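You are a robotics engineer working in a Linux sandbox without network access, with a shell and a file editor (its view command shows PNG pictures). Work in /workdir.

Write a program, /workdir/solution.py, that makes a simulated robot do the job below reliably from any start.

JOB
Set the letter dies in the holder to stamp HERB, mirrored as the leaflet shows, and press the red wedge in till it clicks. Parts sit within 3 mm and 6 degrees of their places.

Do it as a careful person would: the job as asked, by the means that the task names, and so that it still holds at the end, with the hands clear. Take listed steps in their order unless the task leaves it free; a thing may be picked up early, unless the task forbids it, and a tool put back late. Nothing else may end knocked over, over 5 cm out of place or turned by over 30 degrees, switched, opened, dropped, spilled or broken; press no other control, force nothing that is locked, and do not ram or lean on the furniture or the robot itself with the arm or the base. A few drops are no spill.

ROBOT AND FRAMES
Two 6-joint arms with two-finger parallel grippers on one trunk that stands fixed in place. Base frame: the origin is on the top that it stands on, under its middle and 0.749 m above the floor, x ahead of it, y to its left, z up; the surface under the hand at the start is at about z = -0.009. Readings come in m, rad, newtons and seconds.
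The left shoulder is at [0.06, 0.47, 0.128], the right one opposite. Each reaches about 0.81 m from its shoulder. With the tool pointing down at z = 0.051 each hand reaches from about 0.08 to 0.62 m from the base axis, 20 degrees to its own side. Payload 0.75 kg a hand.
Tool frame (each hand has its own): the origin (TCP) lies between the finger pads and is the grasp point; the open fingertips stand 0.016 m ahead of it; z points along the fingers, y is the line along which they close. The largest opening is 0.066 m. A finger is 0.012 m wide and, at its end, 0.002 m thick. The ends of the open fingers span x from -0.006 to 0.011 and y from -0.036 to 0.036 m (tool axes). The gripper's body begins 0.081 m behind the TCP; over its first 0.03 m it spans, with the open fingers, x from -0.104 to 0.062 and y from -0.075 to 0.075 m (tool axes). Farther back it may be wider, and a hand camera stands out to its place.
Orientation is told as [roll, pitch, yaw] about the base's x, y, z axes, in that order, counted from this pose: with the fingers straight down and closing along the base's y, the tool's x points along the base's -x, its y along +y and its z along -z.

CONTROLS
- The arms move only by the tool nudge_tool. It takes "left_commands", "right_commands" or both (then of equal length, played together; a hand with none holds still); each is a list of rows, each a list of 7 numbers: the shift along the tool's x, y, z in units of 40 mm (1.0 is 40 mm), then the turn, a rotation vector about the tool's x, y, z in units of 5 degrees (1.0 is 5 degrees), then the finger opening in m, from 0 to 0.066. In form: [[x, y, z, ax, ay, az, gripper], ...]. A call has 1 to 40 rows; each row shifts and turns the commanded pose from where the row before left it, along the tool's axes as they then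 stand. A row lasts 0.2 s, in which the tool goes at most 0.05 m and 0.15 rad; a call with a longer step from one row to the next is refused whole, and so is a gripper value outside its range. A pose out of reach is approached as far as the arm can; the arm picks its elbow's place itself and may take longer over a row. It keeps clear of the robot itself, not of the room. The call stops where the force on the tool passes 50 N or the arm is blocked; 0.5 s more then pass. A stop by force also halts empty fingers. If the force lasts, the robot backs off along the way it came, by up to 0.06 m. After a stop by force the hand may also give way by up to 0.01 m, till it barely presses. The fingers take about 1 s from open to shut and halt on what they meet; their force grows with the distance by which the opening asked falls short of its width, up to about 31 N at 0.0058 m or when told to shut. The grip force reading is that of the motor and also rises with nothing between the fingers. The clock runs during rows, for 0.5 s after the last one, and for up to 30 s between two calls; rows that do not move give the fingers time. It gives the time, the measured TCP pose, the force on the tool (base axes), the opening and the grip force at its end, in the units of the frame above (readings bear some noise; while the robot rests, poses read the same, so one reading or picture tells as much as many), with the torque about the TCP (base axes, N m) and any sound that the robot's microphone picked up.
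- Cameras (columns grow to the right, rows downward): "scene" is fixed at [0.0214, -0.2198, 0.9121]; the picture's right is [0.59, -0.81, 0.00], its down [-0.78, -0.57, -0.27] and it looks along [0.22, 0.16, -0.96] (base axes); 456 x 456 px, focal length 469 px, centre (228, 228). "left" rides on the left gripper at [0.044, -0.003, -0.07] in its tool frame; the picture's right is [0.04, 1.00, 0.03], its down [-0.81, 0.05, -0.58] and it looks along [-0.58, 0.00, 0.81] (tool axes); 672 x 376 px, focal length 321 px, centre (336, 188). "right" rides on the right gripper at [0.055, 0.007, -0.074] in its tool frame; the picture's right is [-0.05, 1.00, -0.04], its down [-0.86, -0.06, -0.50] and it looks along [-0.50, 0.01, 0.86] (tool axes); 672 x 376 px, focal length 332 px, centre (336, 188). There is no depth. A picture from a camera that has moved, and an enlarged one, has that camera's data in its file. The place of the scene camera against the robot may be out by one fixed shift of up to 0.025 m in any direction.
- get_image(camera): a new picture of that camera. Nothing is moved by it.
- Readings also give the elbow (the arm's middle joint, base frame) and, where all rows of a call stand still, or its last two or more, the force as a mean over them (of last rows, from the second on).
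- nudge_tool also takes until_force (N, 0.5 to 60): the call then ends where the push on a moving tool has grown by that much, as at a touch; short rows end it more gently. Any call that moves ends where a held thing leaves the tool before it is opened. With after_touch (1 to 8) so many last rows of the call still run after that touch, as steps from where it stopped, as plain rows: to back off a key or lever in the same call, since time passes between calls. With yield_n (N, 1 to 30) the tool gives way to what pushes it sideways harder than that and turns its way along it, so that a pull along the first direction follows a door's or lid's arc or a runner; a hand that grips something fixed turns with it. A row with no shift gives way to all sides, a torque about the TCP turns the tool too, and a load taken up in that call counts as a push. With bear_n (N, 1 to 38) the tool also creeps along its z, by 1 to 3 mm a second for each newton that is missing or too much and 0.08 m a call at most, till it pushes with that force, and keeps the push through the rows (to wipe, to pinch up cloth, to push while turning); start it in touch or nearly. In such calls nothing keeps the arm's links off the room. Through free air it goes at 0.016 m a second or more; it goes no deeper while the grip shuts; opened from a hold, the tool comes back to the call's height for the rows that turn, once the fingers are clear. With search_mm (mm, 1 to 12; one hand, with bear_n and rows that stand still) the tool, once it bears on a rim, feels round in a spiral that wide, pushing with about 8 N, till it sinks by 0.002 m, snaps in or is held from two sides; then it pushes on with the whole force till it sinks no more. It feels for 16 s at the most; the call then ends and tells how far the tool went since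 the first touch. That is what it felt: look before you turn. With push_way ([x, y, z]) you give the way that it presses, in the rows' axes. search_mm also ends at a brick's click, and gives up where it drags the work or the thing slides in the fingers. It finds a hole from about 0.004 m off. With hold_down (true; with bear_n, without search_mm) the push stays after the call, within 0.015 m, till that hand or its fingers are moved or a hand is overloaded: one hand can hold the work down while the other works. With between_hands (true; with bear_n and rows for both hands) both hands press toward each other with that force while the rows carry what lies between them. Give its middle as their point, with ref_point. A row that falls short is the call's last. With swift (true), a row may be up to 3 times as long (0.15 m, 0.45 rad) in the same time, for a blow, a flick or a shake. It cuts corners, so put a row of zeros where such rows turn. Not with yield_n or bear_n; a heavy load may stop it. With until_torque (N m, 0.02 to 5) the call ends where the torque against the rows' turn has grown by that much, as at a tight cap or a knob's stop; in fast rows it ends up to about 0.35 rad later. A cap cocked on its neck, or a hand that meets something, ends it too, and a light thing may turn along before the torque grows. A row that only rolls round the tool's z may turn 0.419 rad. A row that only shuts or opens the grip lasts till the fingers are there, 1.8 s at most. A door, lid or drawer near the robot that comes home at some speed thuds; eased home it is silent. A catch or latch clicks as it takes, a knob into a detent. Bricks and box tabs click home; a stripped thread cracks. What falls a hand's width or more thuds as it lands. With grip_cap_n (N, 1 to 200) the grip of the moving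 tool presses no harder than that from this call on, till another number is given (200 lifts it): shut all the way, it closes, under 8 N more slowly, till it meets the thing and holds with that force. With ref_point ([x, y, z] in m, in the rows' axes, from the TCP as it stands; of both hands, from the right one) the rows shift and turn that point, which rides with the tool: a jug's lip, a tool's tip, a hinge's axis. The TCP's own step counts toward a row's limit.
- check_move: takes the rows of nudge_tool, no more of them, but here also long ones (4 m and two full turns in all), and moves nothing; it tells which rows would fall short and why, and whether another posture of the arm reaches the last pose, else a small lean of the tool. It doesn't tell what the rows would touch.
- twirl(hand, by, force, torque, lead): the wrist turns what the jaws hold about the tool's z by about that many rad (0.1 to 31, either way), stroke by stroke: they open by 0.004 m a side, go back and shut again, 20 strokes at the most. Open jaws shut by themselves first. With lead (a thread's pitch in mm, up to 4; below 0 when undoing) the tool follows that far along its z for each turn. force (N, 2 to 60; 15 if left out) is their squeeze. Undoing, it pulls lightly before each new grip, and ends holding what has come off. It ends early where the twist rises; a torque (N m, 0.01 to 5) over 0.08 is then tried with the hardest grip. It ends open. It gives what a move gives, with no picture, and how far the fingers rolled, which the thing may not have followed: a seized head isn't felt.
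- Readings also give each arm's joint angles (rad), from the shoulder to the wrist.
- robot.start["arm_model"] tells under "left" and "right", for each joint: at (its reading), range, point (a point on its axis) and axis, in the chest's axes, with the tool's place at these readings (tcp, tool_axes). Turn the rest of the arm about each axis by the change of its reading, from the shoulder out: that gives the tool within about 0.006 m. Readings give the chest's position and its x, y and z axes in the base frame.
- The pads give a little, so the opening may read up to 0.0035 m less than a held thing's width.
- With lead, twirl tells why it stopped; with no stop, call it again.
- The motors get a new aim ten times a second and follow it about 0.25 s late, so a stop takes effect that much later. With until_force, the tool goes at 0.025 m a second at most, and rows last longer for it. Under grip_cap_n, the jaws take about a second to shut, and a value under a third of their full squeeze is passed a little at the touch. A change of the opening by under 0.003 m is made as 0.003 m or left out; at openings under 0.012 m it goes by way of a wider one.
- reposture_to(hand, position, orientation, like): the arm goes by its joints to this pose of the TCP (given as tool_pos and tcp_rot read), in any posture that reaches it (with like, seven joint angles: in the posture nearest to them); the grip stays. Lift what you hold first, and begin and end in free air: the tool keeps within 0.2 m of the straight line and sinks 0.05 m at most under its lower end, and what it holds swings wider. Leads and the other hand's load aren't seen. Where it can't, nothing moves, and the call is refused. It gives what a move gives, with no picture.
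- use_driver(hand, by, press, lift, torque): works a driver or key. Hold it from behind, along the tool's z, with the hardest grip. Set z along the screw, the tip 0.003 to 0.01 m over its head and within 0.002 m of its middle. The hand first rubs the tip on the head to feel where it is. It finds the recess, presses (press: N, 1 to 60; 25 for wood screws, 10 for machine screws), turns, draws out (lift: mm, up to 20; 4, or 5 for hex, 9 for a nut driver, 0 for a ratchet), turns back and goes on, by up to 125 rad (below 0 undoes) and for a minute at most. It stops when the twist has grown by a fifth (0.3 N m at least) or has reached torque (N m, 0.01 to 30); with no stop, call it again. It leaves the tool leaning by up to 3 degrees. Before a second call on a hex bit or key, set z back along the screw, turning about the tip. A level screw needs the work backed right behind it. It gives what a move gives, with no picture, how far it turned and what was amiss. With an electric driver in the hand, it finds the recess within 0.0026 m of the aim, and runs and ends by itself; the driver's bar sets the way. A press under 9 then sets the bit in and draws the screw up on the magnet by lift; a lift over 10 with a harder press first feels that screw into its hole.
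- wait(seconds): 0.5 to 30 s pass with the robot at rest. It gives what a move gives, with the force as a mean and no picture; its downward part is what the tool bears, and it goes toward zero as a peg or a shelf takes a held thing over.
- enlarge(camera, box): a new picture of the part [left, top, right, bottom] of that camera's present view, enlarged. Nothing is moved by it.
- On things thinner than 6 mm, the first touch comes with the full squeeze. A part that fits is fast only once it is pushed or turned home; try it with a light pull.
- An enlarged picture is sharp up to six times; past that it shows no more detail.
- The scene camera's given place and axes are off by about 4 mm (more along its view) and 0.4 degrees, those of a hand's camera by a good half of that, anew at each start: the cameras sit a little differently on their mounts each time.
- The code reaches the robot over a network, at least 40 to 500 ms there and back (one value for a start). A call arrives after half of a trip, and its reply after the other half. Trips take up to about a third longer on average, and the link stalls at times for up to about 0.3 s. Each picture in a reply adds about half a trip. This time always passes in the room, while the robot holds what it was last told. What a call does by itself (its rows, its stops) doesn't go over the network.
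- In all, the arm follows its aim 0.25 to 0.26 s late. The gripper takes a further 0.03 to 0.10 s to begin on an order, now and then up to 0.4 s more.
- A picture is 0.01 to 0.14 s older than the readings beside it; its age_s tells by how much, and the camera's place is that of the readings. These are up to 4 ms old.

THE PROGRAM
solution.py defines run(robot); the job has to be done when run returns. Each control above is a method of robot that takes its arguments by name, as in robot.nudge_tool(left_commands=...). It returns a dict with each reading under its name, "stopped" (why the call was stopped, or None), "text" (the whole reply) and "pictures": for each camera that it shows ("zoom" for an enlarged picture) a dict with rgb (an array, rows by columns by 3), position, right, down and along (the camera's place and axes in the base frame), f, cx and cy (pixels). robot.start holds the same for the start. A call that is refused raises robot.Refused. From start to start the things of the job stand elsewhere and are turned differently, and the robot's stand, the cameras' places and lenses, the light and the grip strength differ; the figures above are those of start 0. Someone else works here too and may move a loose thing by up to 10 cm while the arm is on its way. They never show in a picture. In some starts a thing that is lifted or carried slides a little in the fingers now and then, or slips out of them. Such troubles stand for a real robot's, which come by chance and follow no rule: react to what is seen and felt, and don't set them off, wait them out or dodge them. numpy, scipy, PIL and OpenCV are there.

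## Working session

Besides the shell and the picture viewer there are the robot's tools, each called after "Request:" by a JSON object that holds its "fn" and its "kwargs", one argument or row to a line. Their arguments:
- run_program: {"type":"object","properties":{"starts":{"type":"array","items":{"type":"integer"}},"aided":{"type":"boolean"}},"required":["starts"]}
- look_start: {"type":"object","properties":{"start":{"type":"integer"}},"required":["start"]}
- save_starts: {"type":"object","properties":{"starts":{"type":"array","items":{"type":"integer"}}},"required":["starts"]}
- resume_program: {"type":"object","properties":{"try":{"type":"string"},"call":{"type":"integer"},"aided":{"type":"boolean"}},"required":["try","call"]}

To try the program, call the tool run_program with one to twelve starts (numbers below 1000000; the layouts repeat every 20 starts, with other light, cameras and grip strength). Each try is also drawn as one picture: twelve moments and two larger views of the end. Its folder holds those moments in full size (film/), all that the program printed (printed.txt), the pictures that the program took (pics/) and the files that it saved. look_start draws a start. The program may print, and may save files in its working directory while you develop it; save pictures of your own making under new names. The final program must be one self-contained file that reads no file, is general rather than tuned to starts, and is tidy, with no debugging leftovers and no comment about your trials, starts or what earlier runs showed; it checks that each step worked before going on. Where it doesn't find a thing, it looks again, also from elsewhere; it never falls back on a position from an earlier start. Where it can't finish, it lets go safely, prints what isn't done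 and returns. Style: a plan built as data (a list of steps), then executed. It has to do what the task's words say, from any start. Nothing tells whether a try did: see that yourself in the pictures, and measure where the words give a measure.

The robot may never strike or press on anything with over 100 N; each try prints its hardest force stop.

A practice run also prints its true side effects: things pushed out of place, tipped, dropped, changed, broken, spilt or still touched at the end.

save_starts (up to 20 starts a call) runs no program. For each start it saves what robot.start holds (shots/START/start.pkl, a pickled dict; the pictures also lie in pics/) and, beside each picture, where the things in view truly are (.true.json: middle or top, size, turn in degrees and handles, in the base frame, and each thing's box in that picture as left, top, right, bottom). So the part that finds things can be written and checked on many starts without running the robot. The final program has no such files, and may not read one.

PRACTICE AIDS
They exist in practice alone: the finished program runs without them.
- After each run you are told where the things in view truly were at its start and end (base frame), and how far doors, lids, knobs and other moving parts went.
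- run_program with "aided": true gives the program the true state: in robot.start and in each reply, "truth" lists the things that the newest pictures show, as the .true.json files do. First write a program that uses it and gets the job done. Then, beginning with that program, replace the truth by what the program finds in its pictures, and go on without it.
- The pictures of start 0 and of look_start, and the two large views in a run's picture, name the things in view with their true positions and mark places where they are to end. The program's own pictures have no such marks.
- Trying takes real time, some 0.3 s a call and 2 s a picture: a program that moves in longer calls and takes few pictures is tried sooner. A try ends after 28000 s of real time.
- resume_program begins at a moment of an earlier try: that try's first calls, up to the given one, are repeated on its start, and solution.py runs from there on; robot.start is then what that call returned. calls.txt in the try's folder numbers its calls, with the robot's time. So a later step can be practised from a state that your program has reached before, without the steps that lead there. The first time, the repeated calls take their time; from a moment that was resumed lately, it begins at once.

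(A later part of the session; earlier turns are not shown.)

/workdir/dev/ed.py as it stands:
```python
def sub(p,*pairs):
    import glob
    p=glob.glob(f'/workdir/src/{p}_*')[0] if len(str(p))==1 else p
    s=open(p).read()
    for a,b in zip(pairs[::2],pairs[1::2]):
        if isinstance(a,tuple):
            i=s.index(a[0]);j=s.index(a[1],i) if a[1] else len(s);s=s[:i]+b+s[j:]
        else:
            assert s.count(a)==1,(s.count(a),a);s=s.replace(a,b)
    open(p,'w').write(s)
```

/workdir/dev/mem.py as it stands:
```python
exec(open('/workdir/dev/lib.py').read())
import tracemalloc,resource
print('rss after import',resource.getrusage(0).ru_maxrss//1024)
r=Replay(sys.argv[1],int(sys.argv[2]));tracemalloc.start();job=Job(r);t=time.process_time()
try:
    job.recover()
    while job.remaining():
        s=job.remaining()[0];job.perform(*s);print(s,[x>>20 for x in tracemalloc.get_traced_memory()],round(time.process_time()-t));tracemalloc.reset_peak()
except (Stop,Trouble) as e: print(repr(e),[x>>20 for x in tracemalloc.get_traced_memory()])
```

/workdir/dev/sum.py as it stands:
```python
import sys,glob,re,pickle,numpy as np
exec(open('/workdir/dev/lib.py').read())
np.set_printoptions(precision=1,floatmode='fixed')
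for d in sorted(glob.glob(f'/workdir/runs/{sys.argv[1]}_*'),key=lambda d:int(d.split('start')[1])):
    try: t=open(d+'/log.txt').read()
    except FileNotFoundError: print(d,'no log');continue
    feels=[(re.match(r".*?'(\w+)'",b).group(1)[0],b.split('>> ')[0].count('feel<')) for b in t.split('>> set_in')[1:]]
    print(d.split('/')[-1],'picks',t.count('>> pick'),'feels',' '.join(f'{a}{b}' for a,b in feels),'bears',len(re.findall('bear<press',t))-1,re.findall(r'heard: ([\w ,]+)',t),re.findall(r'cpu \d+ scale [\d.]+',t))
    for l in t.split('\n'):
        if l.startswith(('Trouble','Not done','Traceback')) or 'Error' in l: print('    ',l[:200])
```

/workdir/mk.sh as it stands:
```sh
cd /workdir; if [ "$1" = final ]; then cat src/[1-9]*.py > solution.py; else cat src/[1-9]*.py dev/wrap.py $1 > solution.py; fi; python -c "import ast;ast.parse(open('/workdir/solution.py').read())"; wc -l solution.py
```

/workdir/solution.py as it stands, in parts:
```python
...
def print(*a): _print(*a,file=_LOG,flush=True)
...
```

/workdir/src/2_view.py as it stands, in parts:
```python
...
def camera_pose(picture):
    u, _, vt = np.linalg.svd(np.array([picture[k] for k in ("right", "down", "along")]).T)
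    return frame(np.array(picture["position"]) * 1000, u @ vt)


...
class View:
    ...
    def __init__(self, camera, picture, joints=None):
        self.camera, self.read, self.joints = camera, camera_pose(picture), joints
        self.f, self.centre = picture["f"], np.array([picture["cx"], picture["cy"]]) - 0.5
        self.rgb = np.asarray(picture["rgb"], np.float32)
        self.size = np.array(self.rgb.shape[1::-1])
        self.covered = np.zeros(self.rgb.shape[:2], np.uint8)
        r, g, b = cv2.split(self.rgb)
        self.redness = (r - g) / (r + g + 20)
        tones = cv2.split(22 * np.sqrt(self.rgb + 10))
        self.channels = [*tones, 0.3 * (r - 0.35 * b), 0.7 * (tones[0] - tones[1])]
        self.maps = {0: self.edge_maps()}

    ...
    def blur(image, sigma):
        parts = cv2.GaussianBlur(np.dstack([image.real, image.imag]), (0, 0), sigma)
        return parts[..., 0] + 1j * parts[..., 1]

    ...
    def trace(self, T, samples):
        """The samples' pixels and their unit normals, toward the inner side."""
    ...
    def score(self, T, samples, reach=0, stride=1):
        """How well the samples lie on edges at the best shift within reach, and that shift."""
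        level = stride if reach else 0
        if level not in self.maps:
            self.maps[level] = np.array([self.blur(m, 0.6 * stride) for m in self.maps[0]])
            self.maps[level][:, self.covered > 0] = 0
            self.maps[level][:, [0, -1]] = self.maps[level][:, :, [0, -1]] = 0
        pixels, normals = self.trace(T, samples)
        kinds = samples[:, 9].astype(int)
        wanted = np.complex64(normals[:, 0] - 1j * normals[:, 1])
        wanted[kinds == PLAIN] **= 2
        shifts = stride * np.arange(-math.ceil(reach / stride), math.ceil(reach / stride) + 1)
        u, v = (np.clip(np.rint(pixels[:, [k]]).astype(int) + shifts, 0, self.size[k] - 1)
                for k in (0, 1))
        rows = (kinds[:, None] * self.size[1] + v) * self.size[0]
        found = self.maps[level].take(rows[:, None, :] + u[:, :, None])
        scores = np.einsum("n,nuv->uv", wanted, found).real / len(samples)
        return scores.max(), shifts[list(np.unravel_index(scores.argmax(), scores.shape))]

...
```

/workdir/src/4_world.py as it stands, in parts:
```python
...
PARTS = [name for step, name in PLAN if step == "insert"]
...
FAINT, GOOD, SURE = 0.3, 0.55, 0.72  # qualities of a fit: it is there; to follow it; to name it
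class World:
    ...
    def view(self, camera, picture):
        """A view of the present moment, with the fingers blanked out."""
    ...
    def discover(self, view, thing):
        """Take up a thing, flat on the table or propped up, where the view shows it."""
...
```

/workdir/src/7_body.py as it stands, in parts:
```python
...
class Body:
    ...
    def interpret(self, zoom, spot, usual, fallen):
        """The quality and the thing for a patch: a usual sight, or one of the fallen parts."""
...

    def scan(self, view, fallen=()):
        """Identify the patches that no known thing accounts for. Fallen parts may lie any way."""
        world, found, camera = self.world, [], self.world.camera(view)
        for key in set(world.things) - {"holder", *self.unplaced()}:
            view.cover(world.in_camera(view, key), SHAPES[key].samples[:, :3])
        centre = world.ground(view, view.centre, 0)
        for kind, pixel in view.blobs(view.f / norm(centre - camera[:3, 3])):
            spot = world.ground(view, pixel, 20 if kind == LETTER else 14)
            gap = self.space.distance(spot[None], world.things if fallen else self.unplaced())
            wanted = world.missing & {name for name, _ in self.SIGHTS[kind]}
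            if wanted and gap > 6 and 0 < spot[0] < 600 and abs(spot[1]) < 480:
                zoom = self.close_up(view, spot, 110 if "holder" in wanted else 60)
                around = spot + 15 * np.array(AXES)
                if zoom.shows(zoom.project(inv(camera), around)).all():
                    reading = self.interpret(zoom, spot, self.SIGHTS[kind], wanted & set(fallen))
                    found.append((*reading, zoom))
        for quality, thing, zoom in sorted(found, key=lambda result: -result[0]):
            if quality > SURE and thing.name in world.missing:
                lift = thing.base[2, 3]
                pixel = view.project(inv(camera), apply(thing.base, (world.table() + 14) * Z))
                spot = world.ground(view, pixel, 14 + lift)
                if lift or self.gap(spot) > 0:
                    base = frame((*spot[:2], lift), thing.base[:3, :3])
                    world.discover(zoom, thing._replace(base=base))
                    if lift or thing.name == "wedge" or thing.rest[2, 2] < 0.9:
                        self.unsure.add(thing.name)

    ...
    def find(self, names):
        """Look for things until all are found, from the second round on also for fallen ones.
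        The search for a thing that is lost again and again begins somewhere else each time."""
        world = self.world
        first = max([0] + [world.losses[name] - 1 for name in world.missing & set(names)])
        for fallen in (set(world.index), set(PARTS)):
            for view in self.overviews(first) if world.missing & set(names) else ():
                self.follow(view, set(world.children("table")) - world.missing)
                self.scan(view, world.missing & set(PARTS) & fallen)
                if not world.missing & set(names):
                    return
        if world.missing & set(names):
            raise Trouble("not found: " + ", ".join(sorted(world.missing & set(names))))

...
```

```bash
cd /workdir && cp -r src src_031 && cat > /tmp/e.py <<'E'
exec(open('/workdir/dev/ed.py').read())
sub(2,('            self.maps[level] = np.array','        pixels, normals = self.trace(T, samples)\n        kinds'),'''            soft = np.array([self.blur(m, 0.6 * stride) for m in self.maps[0]])
            soft[:, self.covered > 0] = soft[:, [0, -1]] = soft[:, :, [0, -1]] = 0
            self.maps = {0: self.maps[0], level: soft}
''')
sub(7,('    def scan(self','        for key in set(world.things) - {"holder"'),'''    def scan(self, view, thorough=False):
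        """Identify the patches that no known thing accounts for. Lost parts may lie any way.
        A thorough scan allows that for all parts, and also looks on top of other things."""
        world, found, camera = self.world, [], self.world.camera(view)
        fallen = {name for name in PARTS if thorough or world.losses[name]}
''',
'world.things if fallen else','world.things if thorough else',
'''                    reading = self.interpret(zoom, spot, self.SIGHTS[kind], wanted & set(fallen))
                    found.append((*reading, zoom))
''','''                    quality, thing = self.interpret(zoom, spot, self.SIGHTS[kind], wanted & fallen)
                    if quality > SURE:
                        found.append((quality, thing, zoom))
''','if quality > SURE and thing.name in world.missing:','if thing.name in world.missing:',
'from the second round on also for fallen ones.','in a second round thoroughly.',
'for fallen in (set(world.index), set(PARTS)):','for thorough in (False, True):',
'self.scan(view, world.missing & set(PARTS) & fallen)','self.scan(view, thorough)')
E
python /tmp/e.py && awk 'length>100' src/*.py; python dev/mem.py 032_start2146 70; cat dev/x_drop.py; python dev/sum.py 032 | cut -c1-130
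```

```text
rss after import 87
('survey', None) [29, 273] 11
('insert', 'B') [29, 92] 15
Stop() [29, 92]

# forced drops
_D=dict(rng=None,left=None)
def _rng(s):
    if _D['rng'] is None:
        _D['rng']=np.random.default_rng(int(s.robot.start['pictures']['scene']['rgb'].sum())%100000);_D['left']=set(PARTS)
    return _D['rng']
_pk=Job.pick
def pick(s,name):
    arm=_pk(s,name);r=_rng(s);w=s.world
    if name in _D['left']:
        _D['left'].discard(name)
        T=w.pose(arm.side);a=r.uniform(0,6.28);axis=np.array([math.cos(a),math.sin(a),0])
        if r.random()<HOLDER_SHARE:
            tip=apply(w.pose('holder'),(r.uniform(-50,50),r.uniform(-25,25),r.uniform(72,85)));tilt=r.uniform(0,.5)
        else:
            tip=apply(T,TIP)+r.uniform(5,40)*Z;tilt=r.uniform(.4,.8)
        for k in range(20):
            G=frame(tip,rot(axis*tilt)@T[:3,:3])@frame(-TIP)
            if s.planner.strain(arm,G[None])[0]<2.5 and G[2,2]<-.6: break
            a=r.uniform(0,6.28);axis=np.array([math.cos(a),math.sin(a),0])
        s.go(arm,G);o=arm.opening;arm.grip(o+30);arm.grip(o)
        print('FORCED DROP',name,_true(w,name))
        raise Trouble('forced drop')
    return arm
Job.pick=pick
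HOLDER_SHARE=0.0
032_start2146 picks 11 feels B6 R6 E7 H0 H6 w5 bears 5 ['snap'] ['cpu 66 scale 1.030']
     Trouble: the left arm stopped: stopped in row 5 (left hand): the held thing left the tool; the commanded pose is now the meas
     Trouble: the left arm stopped: stopped in row 9 (left hand): the held thing left the tool; the commanded pose is now the meas
     Trouble: the left arm stopped: stopped in row 5 (left hand): the held thing left the tool; the commanded pose is now the meas
```

```bash
cd /workdir && cat > /tmp/e.py <<'E'
exec(open('/workdir/dev/ed.py').read())
sub(2,'''        self.camera, self.read, self.joints = camera, camera_pose(picture), joints
''','''        self.camera, self.picture, self.joints = camera, picture, joints
        self.read = camera_pose(picture)
''')
sub(7,'found.append((quality, thing, zoom))','found.append((quality, thing, zoom.picture))',
'for quality, thing, zoom in sorted(found','for _, thing, picture in sorted(found',
'world.discover(zoom, thing._replace(base=base))','world.discover(world.view(view.camera, picture), thing._replace(base=base))')
E
python /tmp/e.py && awk 'length>100' src/*.py; python dev/mem.py 032_start2146 70; sed -i 's/^HOLDER_SHARE=.*/HOLDER_SHARE=0.5/' dev/x_drop.py; sh mk.sh dev/x_drop.py; rm -f runs/00*/data.pkl runs/01*/data.pkl
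```

```text
rss after import 87
('survey', None) [29, 105] 10
('insert', 'B') [29, 92] 14
Stop() [29, 92]
1707 solution.py
```

Request:
{"fn": "run_program", "kwargs": {
  "starts": [2142,14,15,16,17,18],
  "aided": true
}}

```text
start 2142: the program ran to its end; ended at 976 s after 501 calls; force stops 0; side effects: none; picture: runs/033_start2142/film.png
truly, at the start (base frame, m): letter b die middle [0.279, 0.038, 0.004], turned 26.0 degrees; letter r die middle [0.274, -0.253, 0.004], turned 34.0 degrees; letter e die middle [0.108, -0.107, 0.004], turned 38.0 degrees; letter h die middle [0.177, -0.261, 0.004], turned 17.0 degrees; locking wedge middle [0.204, -0.363, -0.003], turned -9.0 degrees; letter a die middle [0.266, 0.099, 0.004], turned -93.0 degrees; letter s die middle [0.392, 0.047, 0.005], turned 46.0 degrees; die holder middle [0.316, -0.116, 0.003], turned -120.0 degrees; letter l die middle [0.173, -0.317, 0.004], turned -88.0 degrees; herb soap bar middle [0.477, 0.186, 0.008], turned -49.0 degrees; leaflet middle [0.541, -0.213, 0.123], turned -87.0 degrees
truly, at the end (base frame, m): letter b die middle [0.333, -0.087, 0.018], turned -120.0 degrees; letter r die middle [0.324, -0.101, 0.018], turned -120.0 degrees; letter e die middle [0.316, -0.116, 0.018], turned -120.0 degrees; letter h die middle [0.308, -0.131, 0.018], turned -120.0 degrees; locking wedge middle [0.299, -0.146, 0.017], turned -120.0 degrees; letter l die middle [0.173, -0.317, 0.004], turned -88.0 degrees; leaflet middle [0.541, -0.213, 0.123], turned -87.0 degrees; herb soap bar middle [0.477, 0.186, 0.008], turned -49.0 degrees; die holder middle [0.316, -0.115, 0.003], turned -120.0 degrees; letter a die middle [0.266, 0.099, 0.004], turned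 -93.0 degrees

start 14: the program ran to its end; ended at 1124 s after 510 calls; force stops 0; side effects: none; picture: runs/033_start14/film.png
truly, at the start (base frame, m): letter b die middle [0.091, -0.062, 0.01], turned 1.0 degrees; letter r die middle [0.304, -0.213, 0.01], turned -147.0 degrees; letter e die middle [0.143, 0.157, 0.01], turned 112.0 degrees; letter h die middle [0.17, 0.038, 0.01], turned 172.0 degrees; locking wedge middle [0.358, -0.285, 0.004], turned 44.0 degrees; leaflet middle [0.525, -0.065, 0.137], turned -95.0 degrees; die holder middle [0.279, -0.074, 0.01], turned -58.0 degrees; letter s die middle [0.276, 0.216, 0.011], turned 143.0 degrees; letter a die middle [0.167, 0.228, 0.012], turned -76.0 degrees; letter l die middle [0.198, -0.191, 0.011], turned -142.0 degrees; herb soap bar middle [0.469, 0.31, 0.014], turned -106.0 degrees
truly, at the end (base frame, m): letter b die middle [0.262, -0.045, 0.025], turned -58.0 degrees; letter r die middle [0.271, -0.06, 0.025], turned -58.0 degrees; letter e die middle [0.28, -0.074, 0.025], turned -58.0 degrees; letter h die middle [0.29, -0.088, 0.025], turned -58.0 degrees; locking wedge middle [0.299, -0.103, 0.023], turned 122.0 degrees; herb soap bar middle [0.469, 0.31, 0.014], turned -106.0 degrees; letter s die middle [0.276, 0.216, 0.011], turned 143.0 degrees; letter a die middle [0.167, 0.228, 0.012], turned -76.0 degrees; letter l die middle [0.198, -0.191, 0.011], turned -142.0 degrees

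start 15: the program ran to its end; ended at 1660 s after 606 calls; force stops 0; side effects: none; picture: runs/033_start15/film.png
truly, at the start (base frame, m): letter b die middle [0.255, 0.086, 0.005], turned 139.0 degrees; letter r die middle [0.298, -0.074, 0.005], turned -150.0 degrees; letter e die middle [0.177, -0.188, 0.005], turned 111.0 degrees; letter h die middle [0.327, -0.009, 0.005], turned -20.0 degrees; locking wedge middle [0.093, -0.26, -0.002], turned 5.0 degrees; die holder middle [0.212, -0.048, 0.005], turned -98.0 degrees; leaflet middle [0.493, -0.052, 0.122], turned -102.0 degrees; letter s die middle [0.367, 0.157, 0.005], turned 22.0 degrees; letter a die middle [0.212, 0.222, 0.006], turned -105.0 degrees; letter l die middle [0.199, -0.238, 0.007], turned -68.0 degrees; herb soap bar middle [0.51, 0.235, 0.009], turned -120.0 degrees
truly, at the end (base frame, m): letter b die middle [0.218, -0.01, 0.019], turned -97.0 degrees; letter r die middle [0.215, -0.026, 0.019], turned -97.0 degrees; letter e die middle [0.214, -0.043, 0.019], turned -97.0 degrees; letter h die middle [0.211, -0.059, 0.019], turned 83.0 degrees; locking wedge middle [0.209, -0.076, 0.018], turned -98.0 degrees; letter l die middle [0.199, -0.238, 0.007], turned -68.0 degrees; letter a die middle [0.212, 0.222, 0.006], turned -105.0 degrees; letter s die middle [0.367, 0.157, 0.005], turned 22.0 degrees; herb soap bar middle [0.51, 0.235, 0.009], turned -120.0 degrees

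start 16: the program ran to its end; ended at 2333 s after 989 calls; force stops 0; side effects: none; picture: runs/033_start16/film.png
truly, at the start (base frame, m): letter b die middle [0.448, -0.117, 0.01], turned -43.0 degrees; letter r die middle [0.142, -0.117, 0.01], turned 127.0 degrees; letter e die middle [0.263, -0.231, 0.01], turned -4.0 degrees; letter h die middle [0.344, -0.073, 0.01], turned -66.0 degrees; locking wedge middle [0.423, -0.257, 0.003], turned -170.0 degrees; die holder middle [0.272, -0.068, 0.009], turned -99.0 degrees; letter a die middle [0.295, 0.104, 0.01], turned -143.0 degrees; letter s die middle [0.404, 0.131, 0.011], turned 67.0 degrees; letter l die middle [0.229, -0.305, 0.01], turned -60.0 degrees; leaflet middle [0.585, -0.168, 0.132], turned -97.0 degrees; herb soap bar middle [0.531, 0.279, 0.014], turned -99.0 degrees
truly, at the end (base frame, m): letter b die middle [0.272, -0.03, 0.025], turned -95.0 degrees; letter r die middle [0.27, -0.048, 0.025], turned -95.0 degrees; letter e die middle [0.269, -0.065, 0.025], turned -95.0 degrees; letter h die middle [0.267, -0.083, 0.025], turned -95.0 degrees; locking wedge middle [0.266, -0.1, 0.023], turned 85.0 degrees; letter l die middle [0.229, -0.305, 0.01], turned -60.0 degrees; letter s die middle [0.404, 0.131, 0.011], turned 67.0 degrees; letter a die middle [0.293, 0.107, 0.01], turned -144.0 degrees; leaflet middle [0.585, -0.168, 0.132], turned -97.0 degrees

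start 17: the program ran to its end; ended at 870 s after 434 calls; force stops 0; side effects: none; picture: runs/033_start17/film.png
truly, at the start (base frame, m): letter b die middle [0.355, 0.027, 0.006], turned 3.0 degrees; letter r die middle [0.094, 0.217, 0.006], turned 172.0 degrees; letter e die middle [0.409, 0.17, 0.006], turned 21.0 degrees; letter h die middle [0.171, 0.039, 0.006], turned 0.0 degrees; locking wedge middle [0.328, -0.091, -0.001], turned -119.0 degrees; die holder middle [0.286, 0.027, 0.006], turned -88.0 degrees; leaflet middle [0.568, 0.004, 0.115], turned -89.0 degrees; letter s die middle [0.388, 0.239, 0.005], turned 115.0 degrees; letter l die middle [0.258, -0.256, 0.006], turned -40.0 degrees; letter a die middle [0.223, 0.313, 0.005], turned -142.0 degrees; herb soap bar middle [0.452, 0.31, 0.011], turned -138.0 degrees
truly, at the end (base frame, m): letter b die middle [0.284, 0.063, 0.022], turned -88.0 degrees; letter r die middle [0.285, 0.044, 0.022], turned -88.0 degrees; letter e die middle [0.286, 0.026, 0.022], turned -88.0 degrees; letter h die middle [0.286, 0.007, 0.022], turned 92.0 degrees; locking wedge middle [0.287, -0.013, 0.021], turned -87.0 degrees; letter a die middle [0.223, 0.313, 0.005], turned -142.0 degrees; letter l die middle [0.258, -0.256, 0.006], turned -40.0 degrees; herb soap bar middle [0.452, 0.31, 0.011], turned -138.0 degrees; letter s die middle [0.388, 0.239, 0.005], turned 115.0 degrees

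start 18: the program ran to its end; ended at 751 s after 376 calls; force stops 0; side effects: none; picture: runs/033_start18/film.png
truly, at the start (base frame, m): letter b die middle [0.435, 0.074, 0.008], turned -83.0 degrees; letter r die middle [0.302, -0.127, 0.008], turned -108.0 degrees; letter e die middle [0.258, 0.194, 0.008], turned 55.0 degrees; letter h die middle [0.33, 0.183, 0.008], turned -111.0 degrees; locking wedge middle [0.417, -0.209, 0.001], turned 18.0 degrees; letter l die middle [0.352, -0.215, 0.009], turned -56.0 degrees; letter a die middle [0.273, 0.24, 0.009], turned -133.0 degrees; die holder middle [0.335, 0.053, 0.008], turned -92.0 degrees; letter s die middle [0.373, 0.316, 0.009], turned 81.0 degrees; leaflet middle [0.607, -0.036, 0.131], turned -84.0 degrees; herb soap bar middle [0.44, 0.436, 0.012], turned -134.0 degrees
truly, at the end (base frame, m): letter b die middle [0.336, 0.089, 0.024], turned -92.0 degrees; letter r die middle [0.336, 0.071, 0.024], turned -92.0 degrees; letter e die middle [0.336, 0.053, 0.024], turned -92.0 degrees; letter h die middle [0.335, 0.035, 0.024], turned -92.0 degrees; locking wedge middle [0.335, 0.016, 0.022], turned -92.0 degrees; herb soap bar middle [0.44, 0.436, 0.012], turned -134.0 degrees; letter s die middle [0.373, 0.316, 0.009], turned 81.0 degrees; letter a die middle [0.273, 0.24, 0.009], turned -133.0 degrees; letter l die middle [0.352, -0.215, 0.009], turned -56.0 degrees
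```

```bash
cd /workdir && python dev/sum.py 033 | cut -c1-110 | uniq -c; sh mk.sh final; awk 'length>100' solution.py; python -m pyflakes solution.py 2>&1 | head; grep -n 'open(\|pickle\|truth\|print(' solution.py; python - <<'E'
import ast,re,collections
s=open('/workdir/solution.py').read();t=ast.parse(s)
names=[n.name for n in ast.walk(t) if isinstance(n,(ast.FunctionDef,ast.ClassDef))]
names+=[x.id for n in ast.walk(t) if isinstance(n,ast.Assign) for g in n.targets for x in ast.walk(g) if isinstance(x,ast.Name)]
names+=[x.attr for n in ast.walk(t) if isinstance(n,ast.Assign) for g in n.targets for x in ast.walk(g) if isinstance(x,ast.Attribute)]
print('unused',[n for n in set(names) if len(re.findall(r'\b%s\b'%n,s))<2])
E
grep -n '#' solution.py | cut -c1-150
```

```text
      1 033_start14 picks 20 feels B6 R6 E7 H6 w5 bears 5 ['snap'] ['cpu 195 scale 0.950']
      2      Trouble: forced drop
      1      Trouble: the left arm doesn't reach
      1      Trouble: forced drop
      4      Trouble: there is no way to take hold of H
      1      Trouble: forced drop
      1 033_start15 picks 21 feels B6 R6 E6 H6 w5 bears 5 ['snap'] ['cpu 261 scale 0.942']
      1      Trouble: forced drop
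      1      Trouble: R is not where it should be
      2      Trouble: forced drop
      1      Trouble: the right arm stopped: stopped in row 9 (right hand): the held thing left the tool; the commande
      1      Trouble: forced drop
      7      Trouble: there is no way to take hold of H
      1      Trouble: forced drop
      1 033_start16 picks 26 feels B6 R14 E6 H0 H6 w5 bears 4 ['snap'] ['cpu 231 scale 0.977']
      1      Trouble: forced drop
      1      Trouble: B is not where it should be
      1      Trouble: the right arm stopped: stopped in row 13 (right hand): the held thing left the tool; the command
      1      Trouble: the left arm stopped: stopped in row 5 (left hand): the held thing left the tool; the commanded 
      2      Trouble: forced drop
      4      Trouble: H is not where it should be
      1      Trouble: the fingers missed H
      2      Trouble: H is not where it should be
      1      Trouble: the right arm stopped: stopped in row 9 (right hand): the held thing left the tool; the commande
      1      Trouble: the left hand is held up
      1      Trouble: H is not where it should be
      1      Trouble: the right arm stopped: stopped in row 6 (right hand): the held thing left the tool; the commande
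      1      Trouble: the right arm stopped: stopped in row 9 (right hand): the held thing left the tool; the commande
      1      Trouble: forced drop
      1 033_start17 picks 13 feels B6 R6 E6 H6 w5 bears 1 ['snap'] ['cpu 79 scale 1.056']
      5      Trouble: forced drop
      2      Trouble: wedge is not where it should be
      1 033_start18 picks 14 feels B6 R6 E6 H6 w5 bears 1 ['snap'] ['cpu 72 scale 1.010']
      5      Trouble: forced drop
      1 033_start2142 picks 19 feels B6 R6 E0 E6 H8 w5 bears 4 ['snap'] ['cpu 100 scale 0.956']
      3      Trouble: forced drop
      1      Trouble: the left arm stopped: stopped in row 8 (left hand): the held thing left the tool; the commanded 
      1      Trouble: the right arm stopped: stopped in row 5 (right hand): the held thing left the tool; the commande
      2      Trouble: forced drop
1606 solution.py
python3.13: No module named pyflakes
1590:                print(f"Not done: {name} is not seen in its place in the locked holder")
1604:            print("Trouble:", trouble)
1606:        print("Not done:", step, name or "")
unused ['run', '__getitem__']
35:# ---------------------------------------------------------------- geometry
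41:                 for i, a in enumerate(np.arcsin(np.arange(-24.5, 25) / 25))]  # spread all round
93:# ---------------------------------------------------------------- shapes
94:# Each shape has its origin in the middle of its foot, at the nominal size. The
95:# holder's x runs toward the red dot; a seated part has the holder's axes.
97:PLAIN, LETTER, RED = range(3)  # any edge; bright on its inner side; red on its inner side
102:LETTERS = {  # the die's width, then the mirrored letter's outline and its holes
230:TIP = np.array([2.5, 0, 15.6])  # midway between the fingers' ends, in the tool frame
271:# ---------------------------------------------------------------- pictures
453:# ---------------------------------------------------------------- arms
462:    SAG = np.array([0, 44, 38, 90, 60, 0]) / 1e6  # under the arm's weight, per mm of lever
463:    GIVE = np.array([0, 4.3, 4.3, 0, 0, 0]) / 1e6  # under a push, per N and mm of lever
472:        self.slack = np.array([4.5, 11.5, 7, 0.8, 0.5, 2.5]) / 1000  # lag by friction
474:        # The hand begins commanded straight down; its tilt is the sag of shoulder and elbow.
589:# ---------------------------------------------------------------- what is known
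591:# A thing's pose: its parent's, then base, then the filter's correction, then rest (scaled).
601:FAINT, GOOD, SURE = 0.3, 0.55, 0.72  # qualities of a fit: it is there; to follow it; to name it
608:    SLIP = np.array([1.5, 0.3, 2.5, DEG / 2, 4 * DEG, DEG / 2])  # of a held part, tool axes
748:        if pose[2, 2] < 0.95:  # a letter outshines its flanks only while it faces upward
835:# ---------------------------------------------------------------- free space
837:Edge = namedtuple("Edge", "length heading distance")  # of a line on the table, seen from the base
868:             ((60, 470), 80, 200), ((60, -470), 80, 200)]  # the robot's stand: axis, radius, top
963:# ---------------------------------------------------------------- choosing grasps
965:Grasp = namedtuple("Grasp", "arm pose span")  # the tool's pose in the part's frame
976:        self.failed = []  # tool poses of the grasps that didn't work
1079:# ---------------------------------------------------------------- moving and looking
1088:              LETTER: [(name, Z) for name in LETTERS]}  # by a patch's kind: name, way that is up
1089:    OUTLOOKS = [(260, 150), (330, 20), (160, 40), (220, 300)]  # ahead, and to the arm's side
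1102:        self.unsure = set()  # parts that may lie as one of their look-alikes
1170:                self.world.forget("holder")  # the hand may have pushed it
1328:# ---------------------------------------------------------------- the job
```

Request:
{"fn": "run_program", "kwargs": {
  "starts": [50014,61235,7016,83457,9018,104679,11020,127881,13022,140003]
}}

```text
start 50014: the program ran to its end; ended at 3908 s after 1558 calls; force stops 0; side effects: none; picture: runs/034_start50014/film.png
truly, at the start (base frame, m): letter b die middle [0.091, -0.062, 0.01], turned 1.0 degrees; letter r die middle [0.304, -0.213, 0.01], turned -147.0 degrees; letter e die middle [0.143, 0.157, 0.01], turned 112.0 degrees; letter h die middle [0.17, 0.038, 0.01], turned 172.0 degrees; locking wedge middle [0.358, -0.285, 0.004], turned 44.0 degrees; die holder middle [0.279, -0.074, 0.01], turned -58.0 degrees; leaflet middle [0.525, -0.065, 0.137], turned -95.0 degrees; letter s die middle [0.276, 0.216, 0.011], turned 143.0 degrees; letter a die middle [0.167, 0.228, 0.012], turned -76.0 degrees; letter l die middle [0.198, -0.191, 0.011], turned -142.0 degrees; herb soap bar middle [0.469, 0.31, 0.014], turned -106.0 degrees
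truly, at the end (base frame, m): letter b die middle [0.263, -0.045, 0.025], turned -58.0 degrees; letter r die middle [0.272, -0.059, 0.025], turned -58.0 degrees; letter e die middle [0.281, -0.073, 0.025], turned -58.0 degrees; letter h die middle [0.29, -0.088, 0.025], turned 122.0 degrees; locking wedge middle [0.299, -0.102, 0.025], turned -58.0 degrees; herb soap bar middle [0.469, 0.31, 0.014], turned -106.0 degrees; letter s die middle [0.276, 0.216, 0.011], turned 143.0 degrees; letter a die middle [0.167, 0.228, 0.012], turned -76.0 degrees; letter l die middle [0.198, -0.191, 0.011], turned -142.0 degrees
Trouble: the right arm stopped: stopped in row 9 (right hand): the held thing left the tool; the commanded pose is now the measured one
Trouble: the left arm stopped: stopped in row 7 (left hand): the held thing left the tool; the commanded pose is now the measured one
Trouble: the right arm stopped: stopped in row 9 (right hand): the held thing left the tool; the commanded pose is now the measured one
Trouble: E is not where it should be
Trouble: not found: E
Trouble: not found: E
Trouble: not found: E
Trouble: not found: E
Trouble: not found: E
Trouble: not found: E
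Trouble: not found: E
Trouble: not found: E
Trouble: not found: E
Trouble: not found: E
Trouble: not found: E
Trouble: not found: E
Trouble: not found: E
Trouble: not found: E
Trouble: not found: E
Trouble: not found: E
Trouble: not found: E
Trouble: not found: E
Trouble: not found: E
Trouble: not found: E
Not done: insert E
Not done: insert wedge
Not done: press wedge
Not done: inspect

start 61235: the program ran to its end; ended at 452 s after 227 calls; force stops 0; side effects: none; picture: runs/034_start61235/film.png
truly, at the start (base frame, m): letter b die middle [0.255, 0.086, 0.005], turned 139.0 degrees; letter r die middle [0.298, -0.074, 0.005], turned -150.0 degrees; letter e die middle [0.178, -0.188, 0.005], turned 111.0 degrees; letter h die middle [0.327, -0.009, 0.005], turned -20.0 degrees; locking wedge middle [0.093, -0.26, -0.002], turned 5.0 degrees; leaflet middle [0.493, -0.052, 0.122], turned -102.0 degrees; letter s die middle [0.367, 0.157, 0.005], turned 22.0 degrees; die holder middle [0.212, -0.048, 0.005], turned -98.0 degrees; letter a die middle [0.212, 0.222, 0.006], turned -104.0 degrees; herb soap bar middle [0.51, 0.235, 0.009], turned -120.0 degrees; letter l die middle [0.199, -0.238, 0.007], turned -68.0 degrees
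truly, at the end (base frame, m): letter b die middle [0.218, -0.012, 0.019], turned -97.0 degrees; letter r die middle [0.216, -0.029, 0.019], turned -97.0 degrees; letter e die middle [0.214, -0.045, 0.019], turned -97.0 degrees; letter h die middle [0.212, -0.062, 0.019], turned -97.0 degrees; locking wedge middle [0.21, -0.079, 0.018], turned -96.0 degrees; letter l die middle [0.199, -0.238, 0.007], turned -68.0 degrees; letter a die middle [0.212, 0.222, 0.006], turned -104.0 degrees; letter s die middle [0.367, 0.157, 0.005], turned 22.0 degrees; herb soap bar middle [0.51, 0.235, 0.009], turned -120.0 degrees
Trouble: B is not where it should be

start 7016: the program ran to its end; ended at 448 s after 218 calls; force stops 0; side effects: none; picture: runs/034_start7016/film.png
truly, at the start (base frame, m): letter b die middle [0.448, -0.117, 0.01], turned -43.0 degrees; letter r die middle [0.142, -0.117, 0.01], turned 127.0 degrees; letter e die middle [0.263, -0.231, 0.01], turned -4.0 degrees; letter h die middle [0.344, -0.073, 0.01], turned -66.0 degrees; locking wedge middle [0.423, -0.257, 0.003], turned -170.0 degrees; letter a die middle [0.295, 0.104, 0.01], turned -143.0 degrees; die holder middle [0.272, -0.068, 0.009], turned -99.0 degrees; letter s die middle [0.404, 0.131, 0.011], turned 67.0 degrees; letter l die middle [0.229, -0.305, 0.01], turned -60.0 degrees; leaflet middle [0.585, -0.168, 0.132], turned -97.0 degrees; herb soap bar middle [0.531, 0.279, 0.014], turned -99.0 degrees
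truly, at the end (base frame, m): letter b die middle [0.277, -0.034, 0.025], turned -98.0 degrees; letter r die middle [0.275, -0.052, 0.025], turned -99.0 degrees; letter e die middle [0.272, -0.069, 0.025], turned -99.0 degrees; letter h die middle [0.269, -0.086, 0.025], turned -99.0 degrees; locking wedge middle [0.267, -0.104, 0.023], turned -98.0 degrees; herb soap bar middle [0.531, 0.279, 0.014], turned -99.0 degrees; letter s die middle [0.404, 0.131, 0.011], turned 67.0 degrees; letter a die middle [0.295, 0.104, 0.01], turned -143.0 degrees; leaflet middle [0.585, -0.168, 0.132], turned -97.0 degrees

start 83457: the program ran to its end; ended at 387 s after 218 calls; force stops 0; side effects: none; picture: runs/034_start83457/film.png
truly, at the start (base frame, m): letter b die middle [0.355, 0.027, 0.006], turned 3.0 degrees; letter r die middle [0.094, 0.217, 0.006], turned 172.0 degrees; letter e die middle [0.409, 0.17, 0.006], turned 21.0 degrees; letter h die middle [0.171, 0.039, 0.006], turned 0.0 degrees; locking wedge middle [0.328, -0.091, -0.001], turned -119.0 degrees; die holder middle [0.286, 0.027, 0.006], turned -88.0 degrees; letter l die middle [0.258, -0.256, 0.006], turned -40.0 degrees; leaflet middle [0.568, 0.004, 0.115], turned -89.0 degrees; letter s die middle [0.388, 0.239, 0.005], turned 115.0 degrees; letter a die middle [0.223, 0.313, 0.005], turned -142.0 degrees; herb soap bar middle [0.452, 0.31, 0.011], turned -138.0 degrees
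truly, at the end (base frame, m): letter b die middle [0.284, 0.063, 0.022], turned -88.0 degrees; letter r die middle [0.285, 0.044, 0.022], turned -88.0 degrees; letter e die middle [0.285, 0.026, 0.022], turned -88.0 degrees; letter h die middle [0.286, 0.007, 0.022], turned -88.0 degrees; locking wedge middle [0.287, -0.013, 0.021], turned -88.0 degrees; letter a die middle [0.223, 0.313, 0.005], turned -142.0 degrees; letter l die middle [0.258, -0.256, 0.006], turned -40.0 degrees; herb soap bar middle [0.452, 0.31, 0.011], turned -138.0 degrees; letter s die middle [0.388, 0.239, 0.005], turned 115.0 degrees

start 9018: the program ran to its end; ended at 483 s after 267 calls; force stops 0; side effects: none; picture: runs/034_start9018/film.png
truly, at the start (base frame, m): letter b die middle [0.435, 0.074, 0.008], turned -83.0 degrees; letter r die middle [0.302, -0.127, 0.008], turned -108.0 degrees; letter h die middle [0.33, 0.183, 0.008], turned -111.0 degrees; locking wedge middle [0.417, -0.209, 0.001], turned 18.0 degrees; die holder middle [0.335, 0.053, 0.008], turned -92.0 degrees; letter a die middle [0.273, 0.24, 0.009], turned -133.0 degrees; letter l die middle [0.352, -0.215, 0.009], turned -56.0 degrees; letter s die middle [0.373, 0.316, 0.009], turned 81.0 degrees; leaflet middle [0.607, -0.036, 0.131], turned -84.0 degrees; herb soap bar middle [0.44, 0.436, 0.012], turned -134.0 degrees
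truly, at the end (base frame, m): letter b die middle [0.336, 0.088, 0.024], turned -92.0 degrees; letter r die middle [0.336, 0.07, 0.024], turned -92.0 degrees; letter e die middle [0.335, 0.052, 0.024], turned -92.0 degrees; letter h die middle [0.335, 0.034, 0.024], turned -92.0 degrees; locking wedge middle [0.334, 0.016, 0.022], turned 88.0 degrees; herb soap bar middle [0.44, 0.436, 0.012], turned -134.0 degrees; letter s die middle [0.373, 0.316, 0.009], turned 81.0 degrees; letter a die middle [0.273, 0.24, 0.009], turned -133.0 degrees; letter l die middle [0.352, -0.215, 0.009], turned -56.0 degrees

start 104679: the program ran to its end; ended at 417 s after 233 calls; force stops 0; side effects: none; picture: runs/034_start104679/film.png
truly, at the start (base frame, m): letter b die middle [0.41, 0.102, 0.01], turned -136.0 degrees; letter r die middle [0.41, -0.043, 0.01], turned -46.0 degrees; letter e die middle [0.235, 0.124, 0.01], turned 77.0 degrees; letter h die middle [0.163, -0.082, 0.01], turned -164.0 degrees; locking wedge middle [0.386, -0.013, 0.004], turned -127.0 degrees; die holder middle [0.281, -0.047, 0.01], turned -84.0 degrees; letter a die middle [0.25, 0.175, 0.011], turned -148.0 degrees; letter l die middle [0.223, -0.187, 0.011], turned -50.0 degrees; letter s die middle [0.402, 0.196, 0.011], turned 128.0 degrees; leaflet middle [0.596, -0.032, 0.141], turned -102.0 degrees; herb soap bar middle [0.545, 0.295, 0.014], turned -98.0 degrees
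truly, at the end (base frame, m): letter b die middle [0.277, -0.015, 0.024], turned -84.0 degrees; letter r die middle [0.279, -0.031, 0.024], turned -84.0 degrees; letter e die middle [0.28, -0.047, 0.024], turned -84.0 degrees; letter h die middle [0.282, -0.063, 0.024], turned 96.0 degrees; locking wedge middle [0.283, -0.08, 0.023], turned -83.0 degrees; letter l die middle [0.223, -0.187, 0.011], turned -50.0 degrees; letter a die middle [0.25, 0.175, 0.011], turned -148.0 degrees; letter s die middle [0.402, 0.196, 0.011], turned 128.0 degrees; herb soap bar middle [0.545, 0.295, 0.014], turned -98.0 degrees
Trouble: the right arm stopped: stopped in row 5 (right hand): the held thing left the tool; the commanded pose is now the measured one

start 11020: the program ran to its end; ended at 486 s after 242 calls; force stops 0; side effects: none; picture: runs/034_start11020/film.png
truly, at the start (base frame, m): letter b die middle [0.391, -0.002, 0.004], turned 110.0 degrees; letter r die middle [0.343, -0.083, 0.004], turned -47.0 degrees; letter e die middle [0.17, -0.24, 0.004], turned 66.0 degrees; letter h die middle [0.282, 0.045, 0.004], turned 161.0 degrees; locking wedge middle [0.365, -0.189, -0.002], turned -29.0 degrees; letter s die middle [0.374, 0.114, 0.006], turned 35.0 degrees; letter a die middle [0.24, 0.08, 0.005], turned -71.0 degrees; die holder middle [0.272, -0.072, 0.004], turned -89.0 degrees; herb soap bar middle [0.468, 0.234, 0.008], turned -91.0 degrees; leaflet middle [0.583, -0.142, 0.13], turned -97.0 degrees
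truly, at the end (base frame, m): letter b die middle [0.271, -0.039, 0.018], turned -89.0 degrees; letter r die middle [0.272, -0.056, 0.018], turned -89.0 degrees; letter e die middle [0.272, -0.072, 0.018], turned -89.0 degrees; letter h die middle [0.272, -0.089, 0.018], turned -89.0 degrees; locking wedge middle [0.272, -0.107, 0.017], turned -91.0 degrees; letter l die middle [0.278, -0.303, 0.005], turned -108.0 degrees; herb soap bar middle [0.468, 0.234, 0.008], turned -91.0 degrees; letter s die middle [0.374, 0.114, 0.006], turned 35.0 degrees; letter a die middle [0.24, 0.08, 0.005], turned -71.0 degrees
Trouble: the right arm stopped: stopped in row 8 (right hand): the held thing left the tool; the commanded pose is now the measured one

start 127881: the program ran to its end; ended at 600 s after 323 calls; force stops 0; side effects: none; picture: runs/034_start127881/film.png
truly, at the start (base frame, m): letter b die middle [0.282, 0.154, 0.006], turned -93.0 degrees; letter r die middle [0.459, -0.047, 0.006], turned 162.0 degrees; letter e die middle [0.379, -0.171, 0.006], turned -81.0 degrees; letter h die middle [0.168, 0.001, 0.006], turned -169.0 degrees; locking wedge middle [0.414, 0.084, -0.001], turned -132.0 degrees; letter a die middle [0.339, 0.191, 0.007], turned -56.0 degrees; letter l die middle [0.311, -0.249, 0.006], turned -108.0 degrees; die holder middle [0.332, -0.02, 0.005], turned -105.0 degrees; letter s die middle [0.373, 0.256, 0.006], turned 117.0 degrees; herb soap bar middle [0.454, 0.298, 0.01], turned -106.0 degrees; leaflet middle [0.639, -0.077, 0.128], turned -90.0 degrees
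truly, at the end (base frame, m): letter b die middle [0.341, 0.013, 0.021], turned -105.0 degrees; letter r die middle [0.337, -0.004, 0.021], turned -105.0 degrees; letter e die middle [0.332, -0.02, 0.021], turned -105.0 degrees; letter h die middle [0.327, -0.037, 0.021], turned -105.0 degrees; locking wedge middle [0.323, -0.055, 0.019], turned -104.0 degrees; letter l die middle [0.311, -0.249, 0.006], turned -108.0 degrees; herb soap bar middle [0.454, 0.298, 0.01], turned -106.0 degrees; letter a die middle [0.339, 0.191, 0.007], turned -56.0 degrees
Trouble: B is not where it should be
Trouble: the right arm stopped: stopped in row 7 (right hand): the held thing left the tool; the commanded pose is now the measured one

start 13022: the program ran to its end; ended at 433 s after 234 calls; force stops 0; side effects: none; picture: runs/034_start13022/film.png
truly, at the start (base frame, m): letter b die middle [0.279, 0.038, 0.004], turned 26.0 degrees; letter r die middle [0.274, -0.253, 0.004], turned 34.0 degrees; letter e die middle [0.108, -0.107, 0.004], turned 38.0 degrees; letter h die middle [0.177, -0.261, 0.004], turned 17.0 degrees; locking wedge middle [0.204, -0.363, -0.003], turned -9.0 degrees; letter a die middle [0.266, 0.099, 0.004], turned -93.0 degrees; die holder middle [0.316, -0.116, 0.003], turned -120.0 degrees; letter s die middle [0.392, 0.047, 0.005], turned 46.0 degrees; letter l die middle [0.173, -0.317, 0.004], turned -88.0 degrees; herb soap bar middle [0.477, 0.186, 0.008], turned -49.0 degrees; leaflet middle [0.541, -0.213, 0.123], turned -87.0 degrees
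truly, at the end (base frame, m): letter b die middle [0.333, -0.086, 0.018], turned -120.0 degrees; letter r die middle [0.324, -0.101, 0.018], turned -120.0 degrees; letter e die middle [0.316, -0.116, 0.018], turned -120.0 degrees; letter h die middle [0.307, -0.131, 0.018], turned 60.0 degrees; locking wedge middle [0.299, -0.146, 0.017], turned 60.0 degrees; letter l die middle [0.173, -0.317, 0.004], turned -88.0 degrees; leaflet middle [0.541, -0.213, 0.123], turned -87.0 degrees; die holder middle [0.316, -0.116, 0.003], turned -120.0 degrees; letter a die middle [0.266, 0.099, 0.004], turned -93.0 degrees
Trouble: B is not where it should be

start 140003: the program ran to its end; ended at 442 s after 214 calls; force stops 0; side effects: none; picture: runs/034_start140003/film.png
truly, at the start (base frame, m): letter b die middle [0.23, -0.141, 0.007], turned -152.0 degrees; letter r die middle [0.166, 0.123, 0.007], turned 57.0 degrees; letter e die middle [0.283, -0.133, 0.007], turned 101.0 degrees; letter h die middle [0.136, -0.047, 0.007], turned 32.0 degrees; locking wedge middle [0.2, 0.023, 0.0], turned 13.0 degrees; die holder middle [0.31, 0.001, 0.007], turned -82.0 degrees; leaflet middle [0.487, -0.058, 0.128], turned -85.0 degrees; letter a die middle [0.228, 0.216, 0.008], turned -93.0 degrees; letter s die middle [0.278, 0.257, 0.007], turned 102.0 degrees; letter l die middle [0.238, -0.292, 0.006], turned -131.0 degrees; herb soap bar middle [0.411, 0.385, 0.012], turned -15.0 degrees
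truly, at the end (base frame, m): letter b die middle [0.304, 0.036, 0.023], turned -81.0 degrees; letter r die middle [0.307, 0.018, 0.023], turned -81.0 degrees; letter e die middle [0.31, 0.001, 0.023], turned -81.0 degrees; letter h die middle [0.312, -0.017, 0.023], turned -81.0 degrees; locking wedge middle [0.315, -0.036, 0.021], turned -81.0 degrees; letter l die middle [0.238, -0.292, 0.006], turned -131.0 degrees; letter s die middle [0.278, 0.257, 0.007], turned 102.0 degrees; letter a die middle [0.228, 0.216, 0.008], turned -93.0 degrees
Trouble: wedge is not where it should be
```

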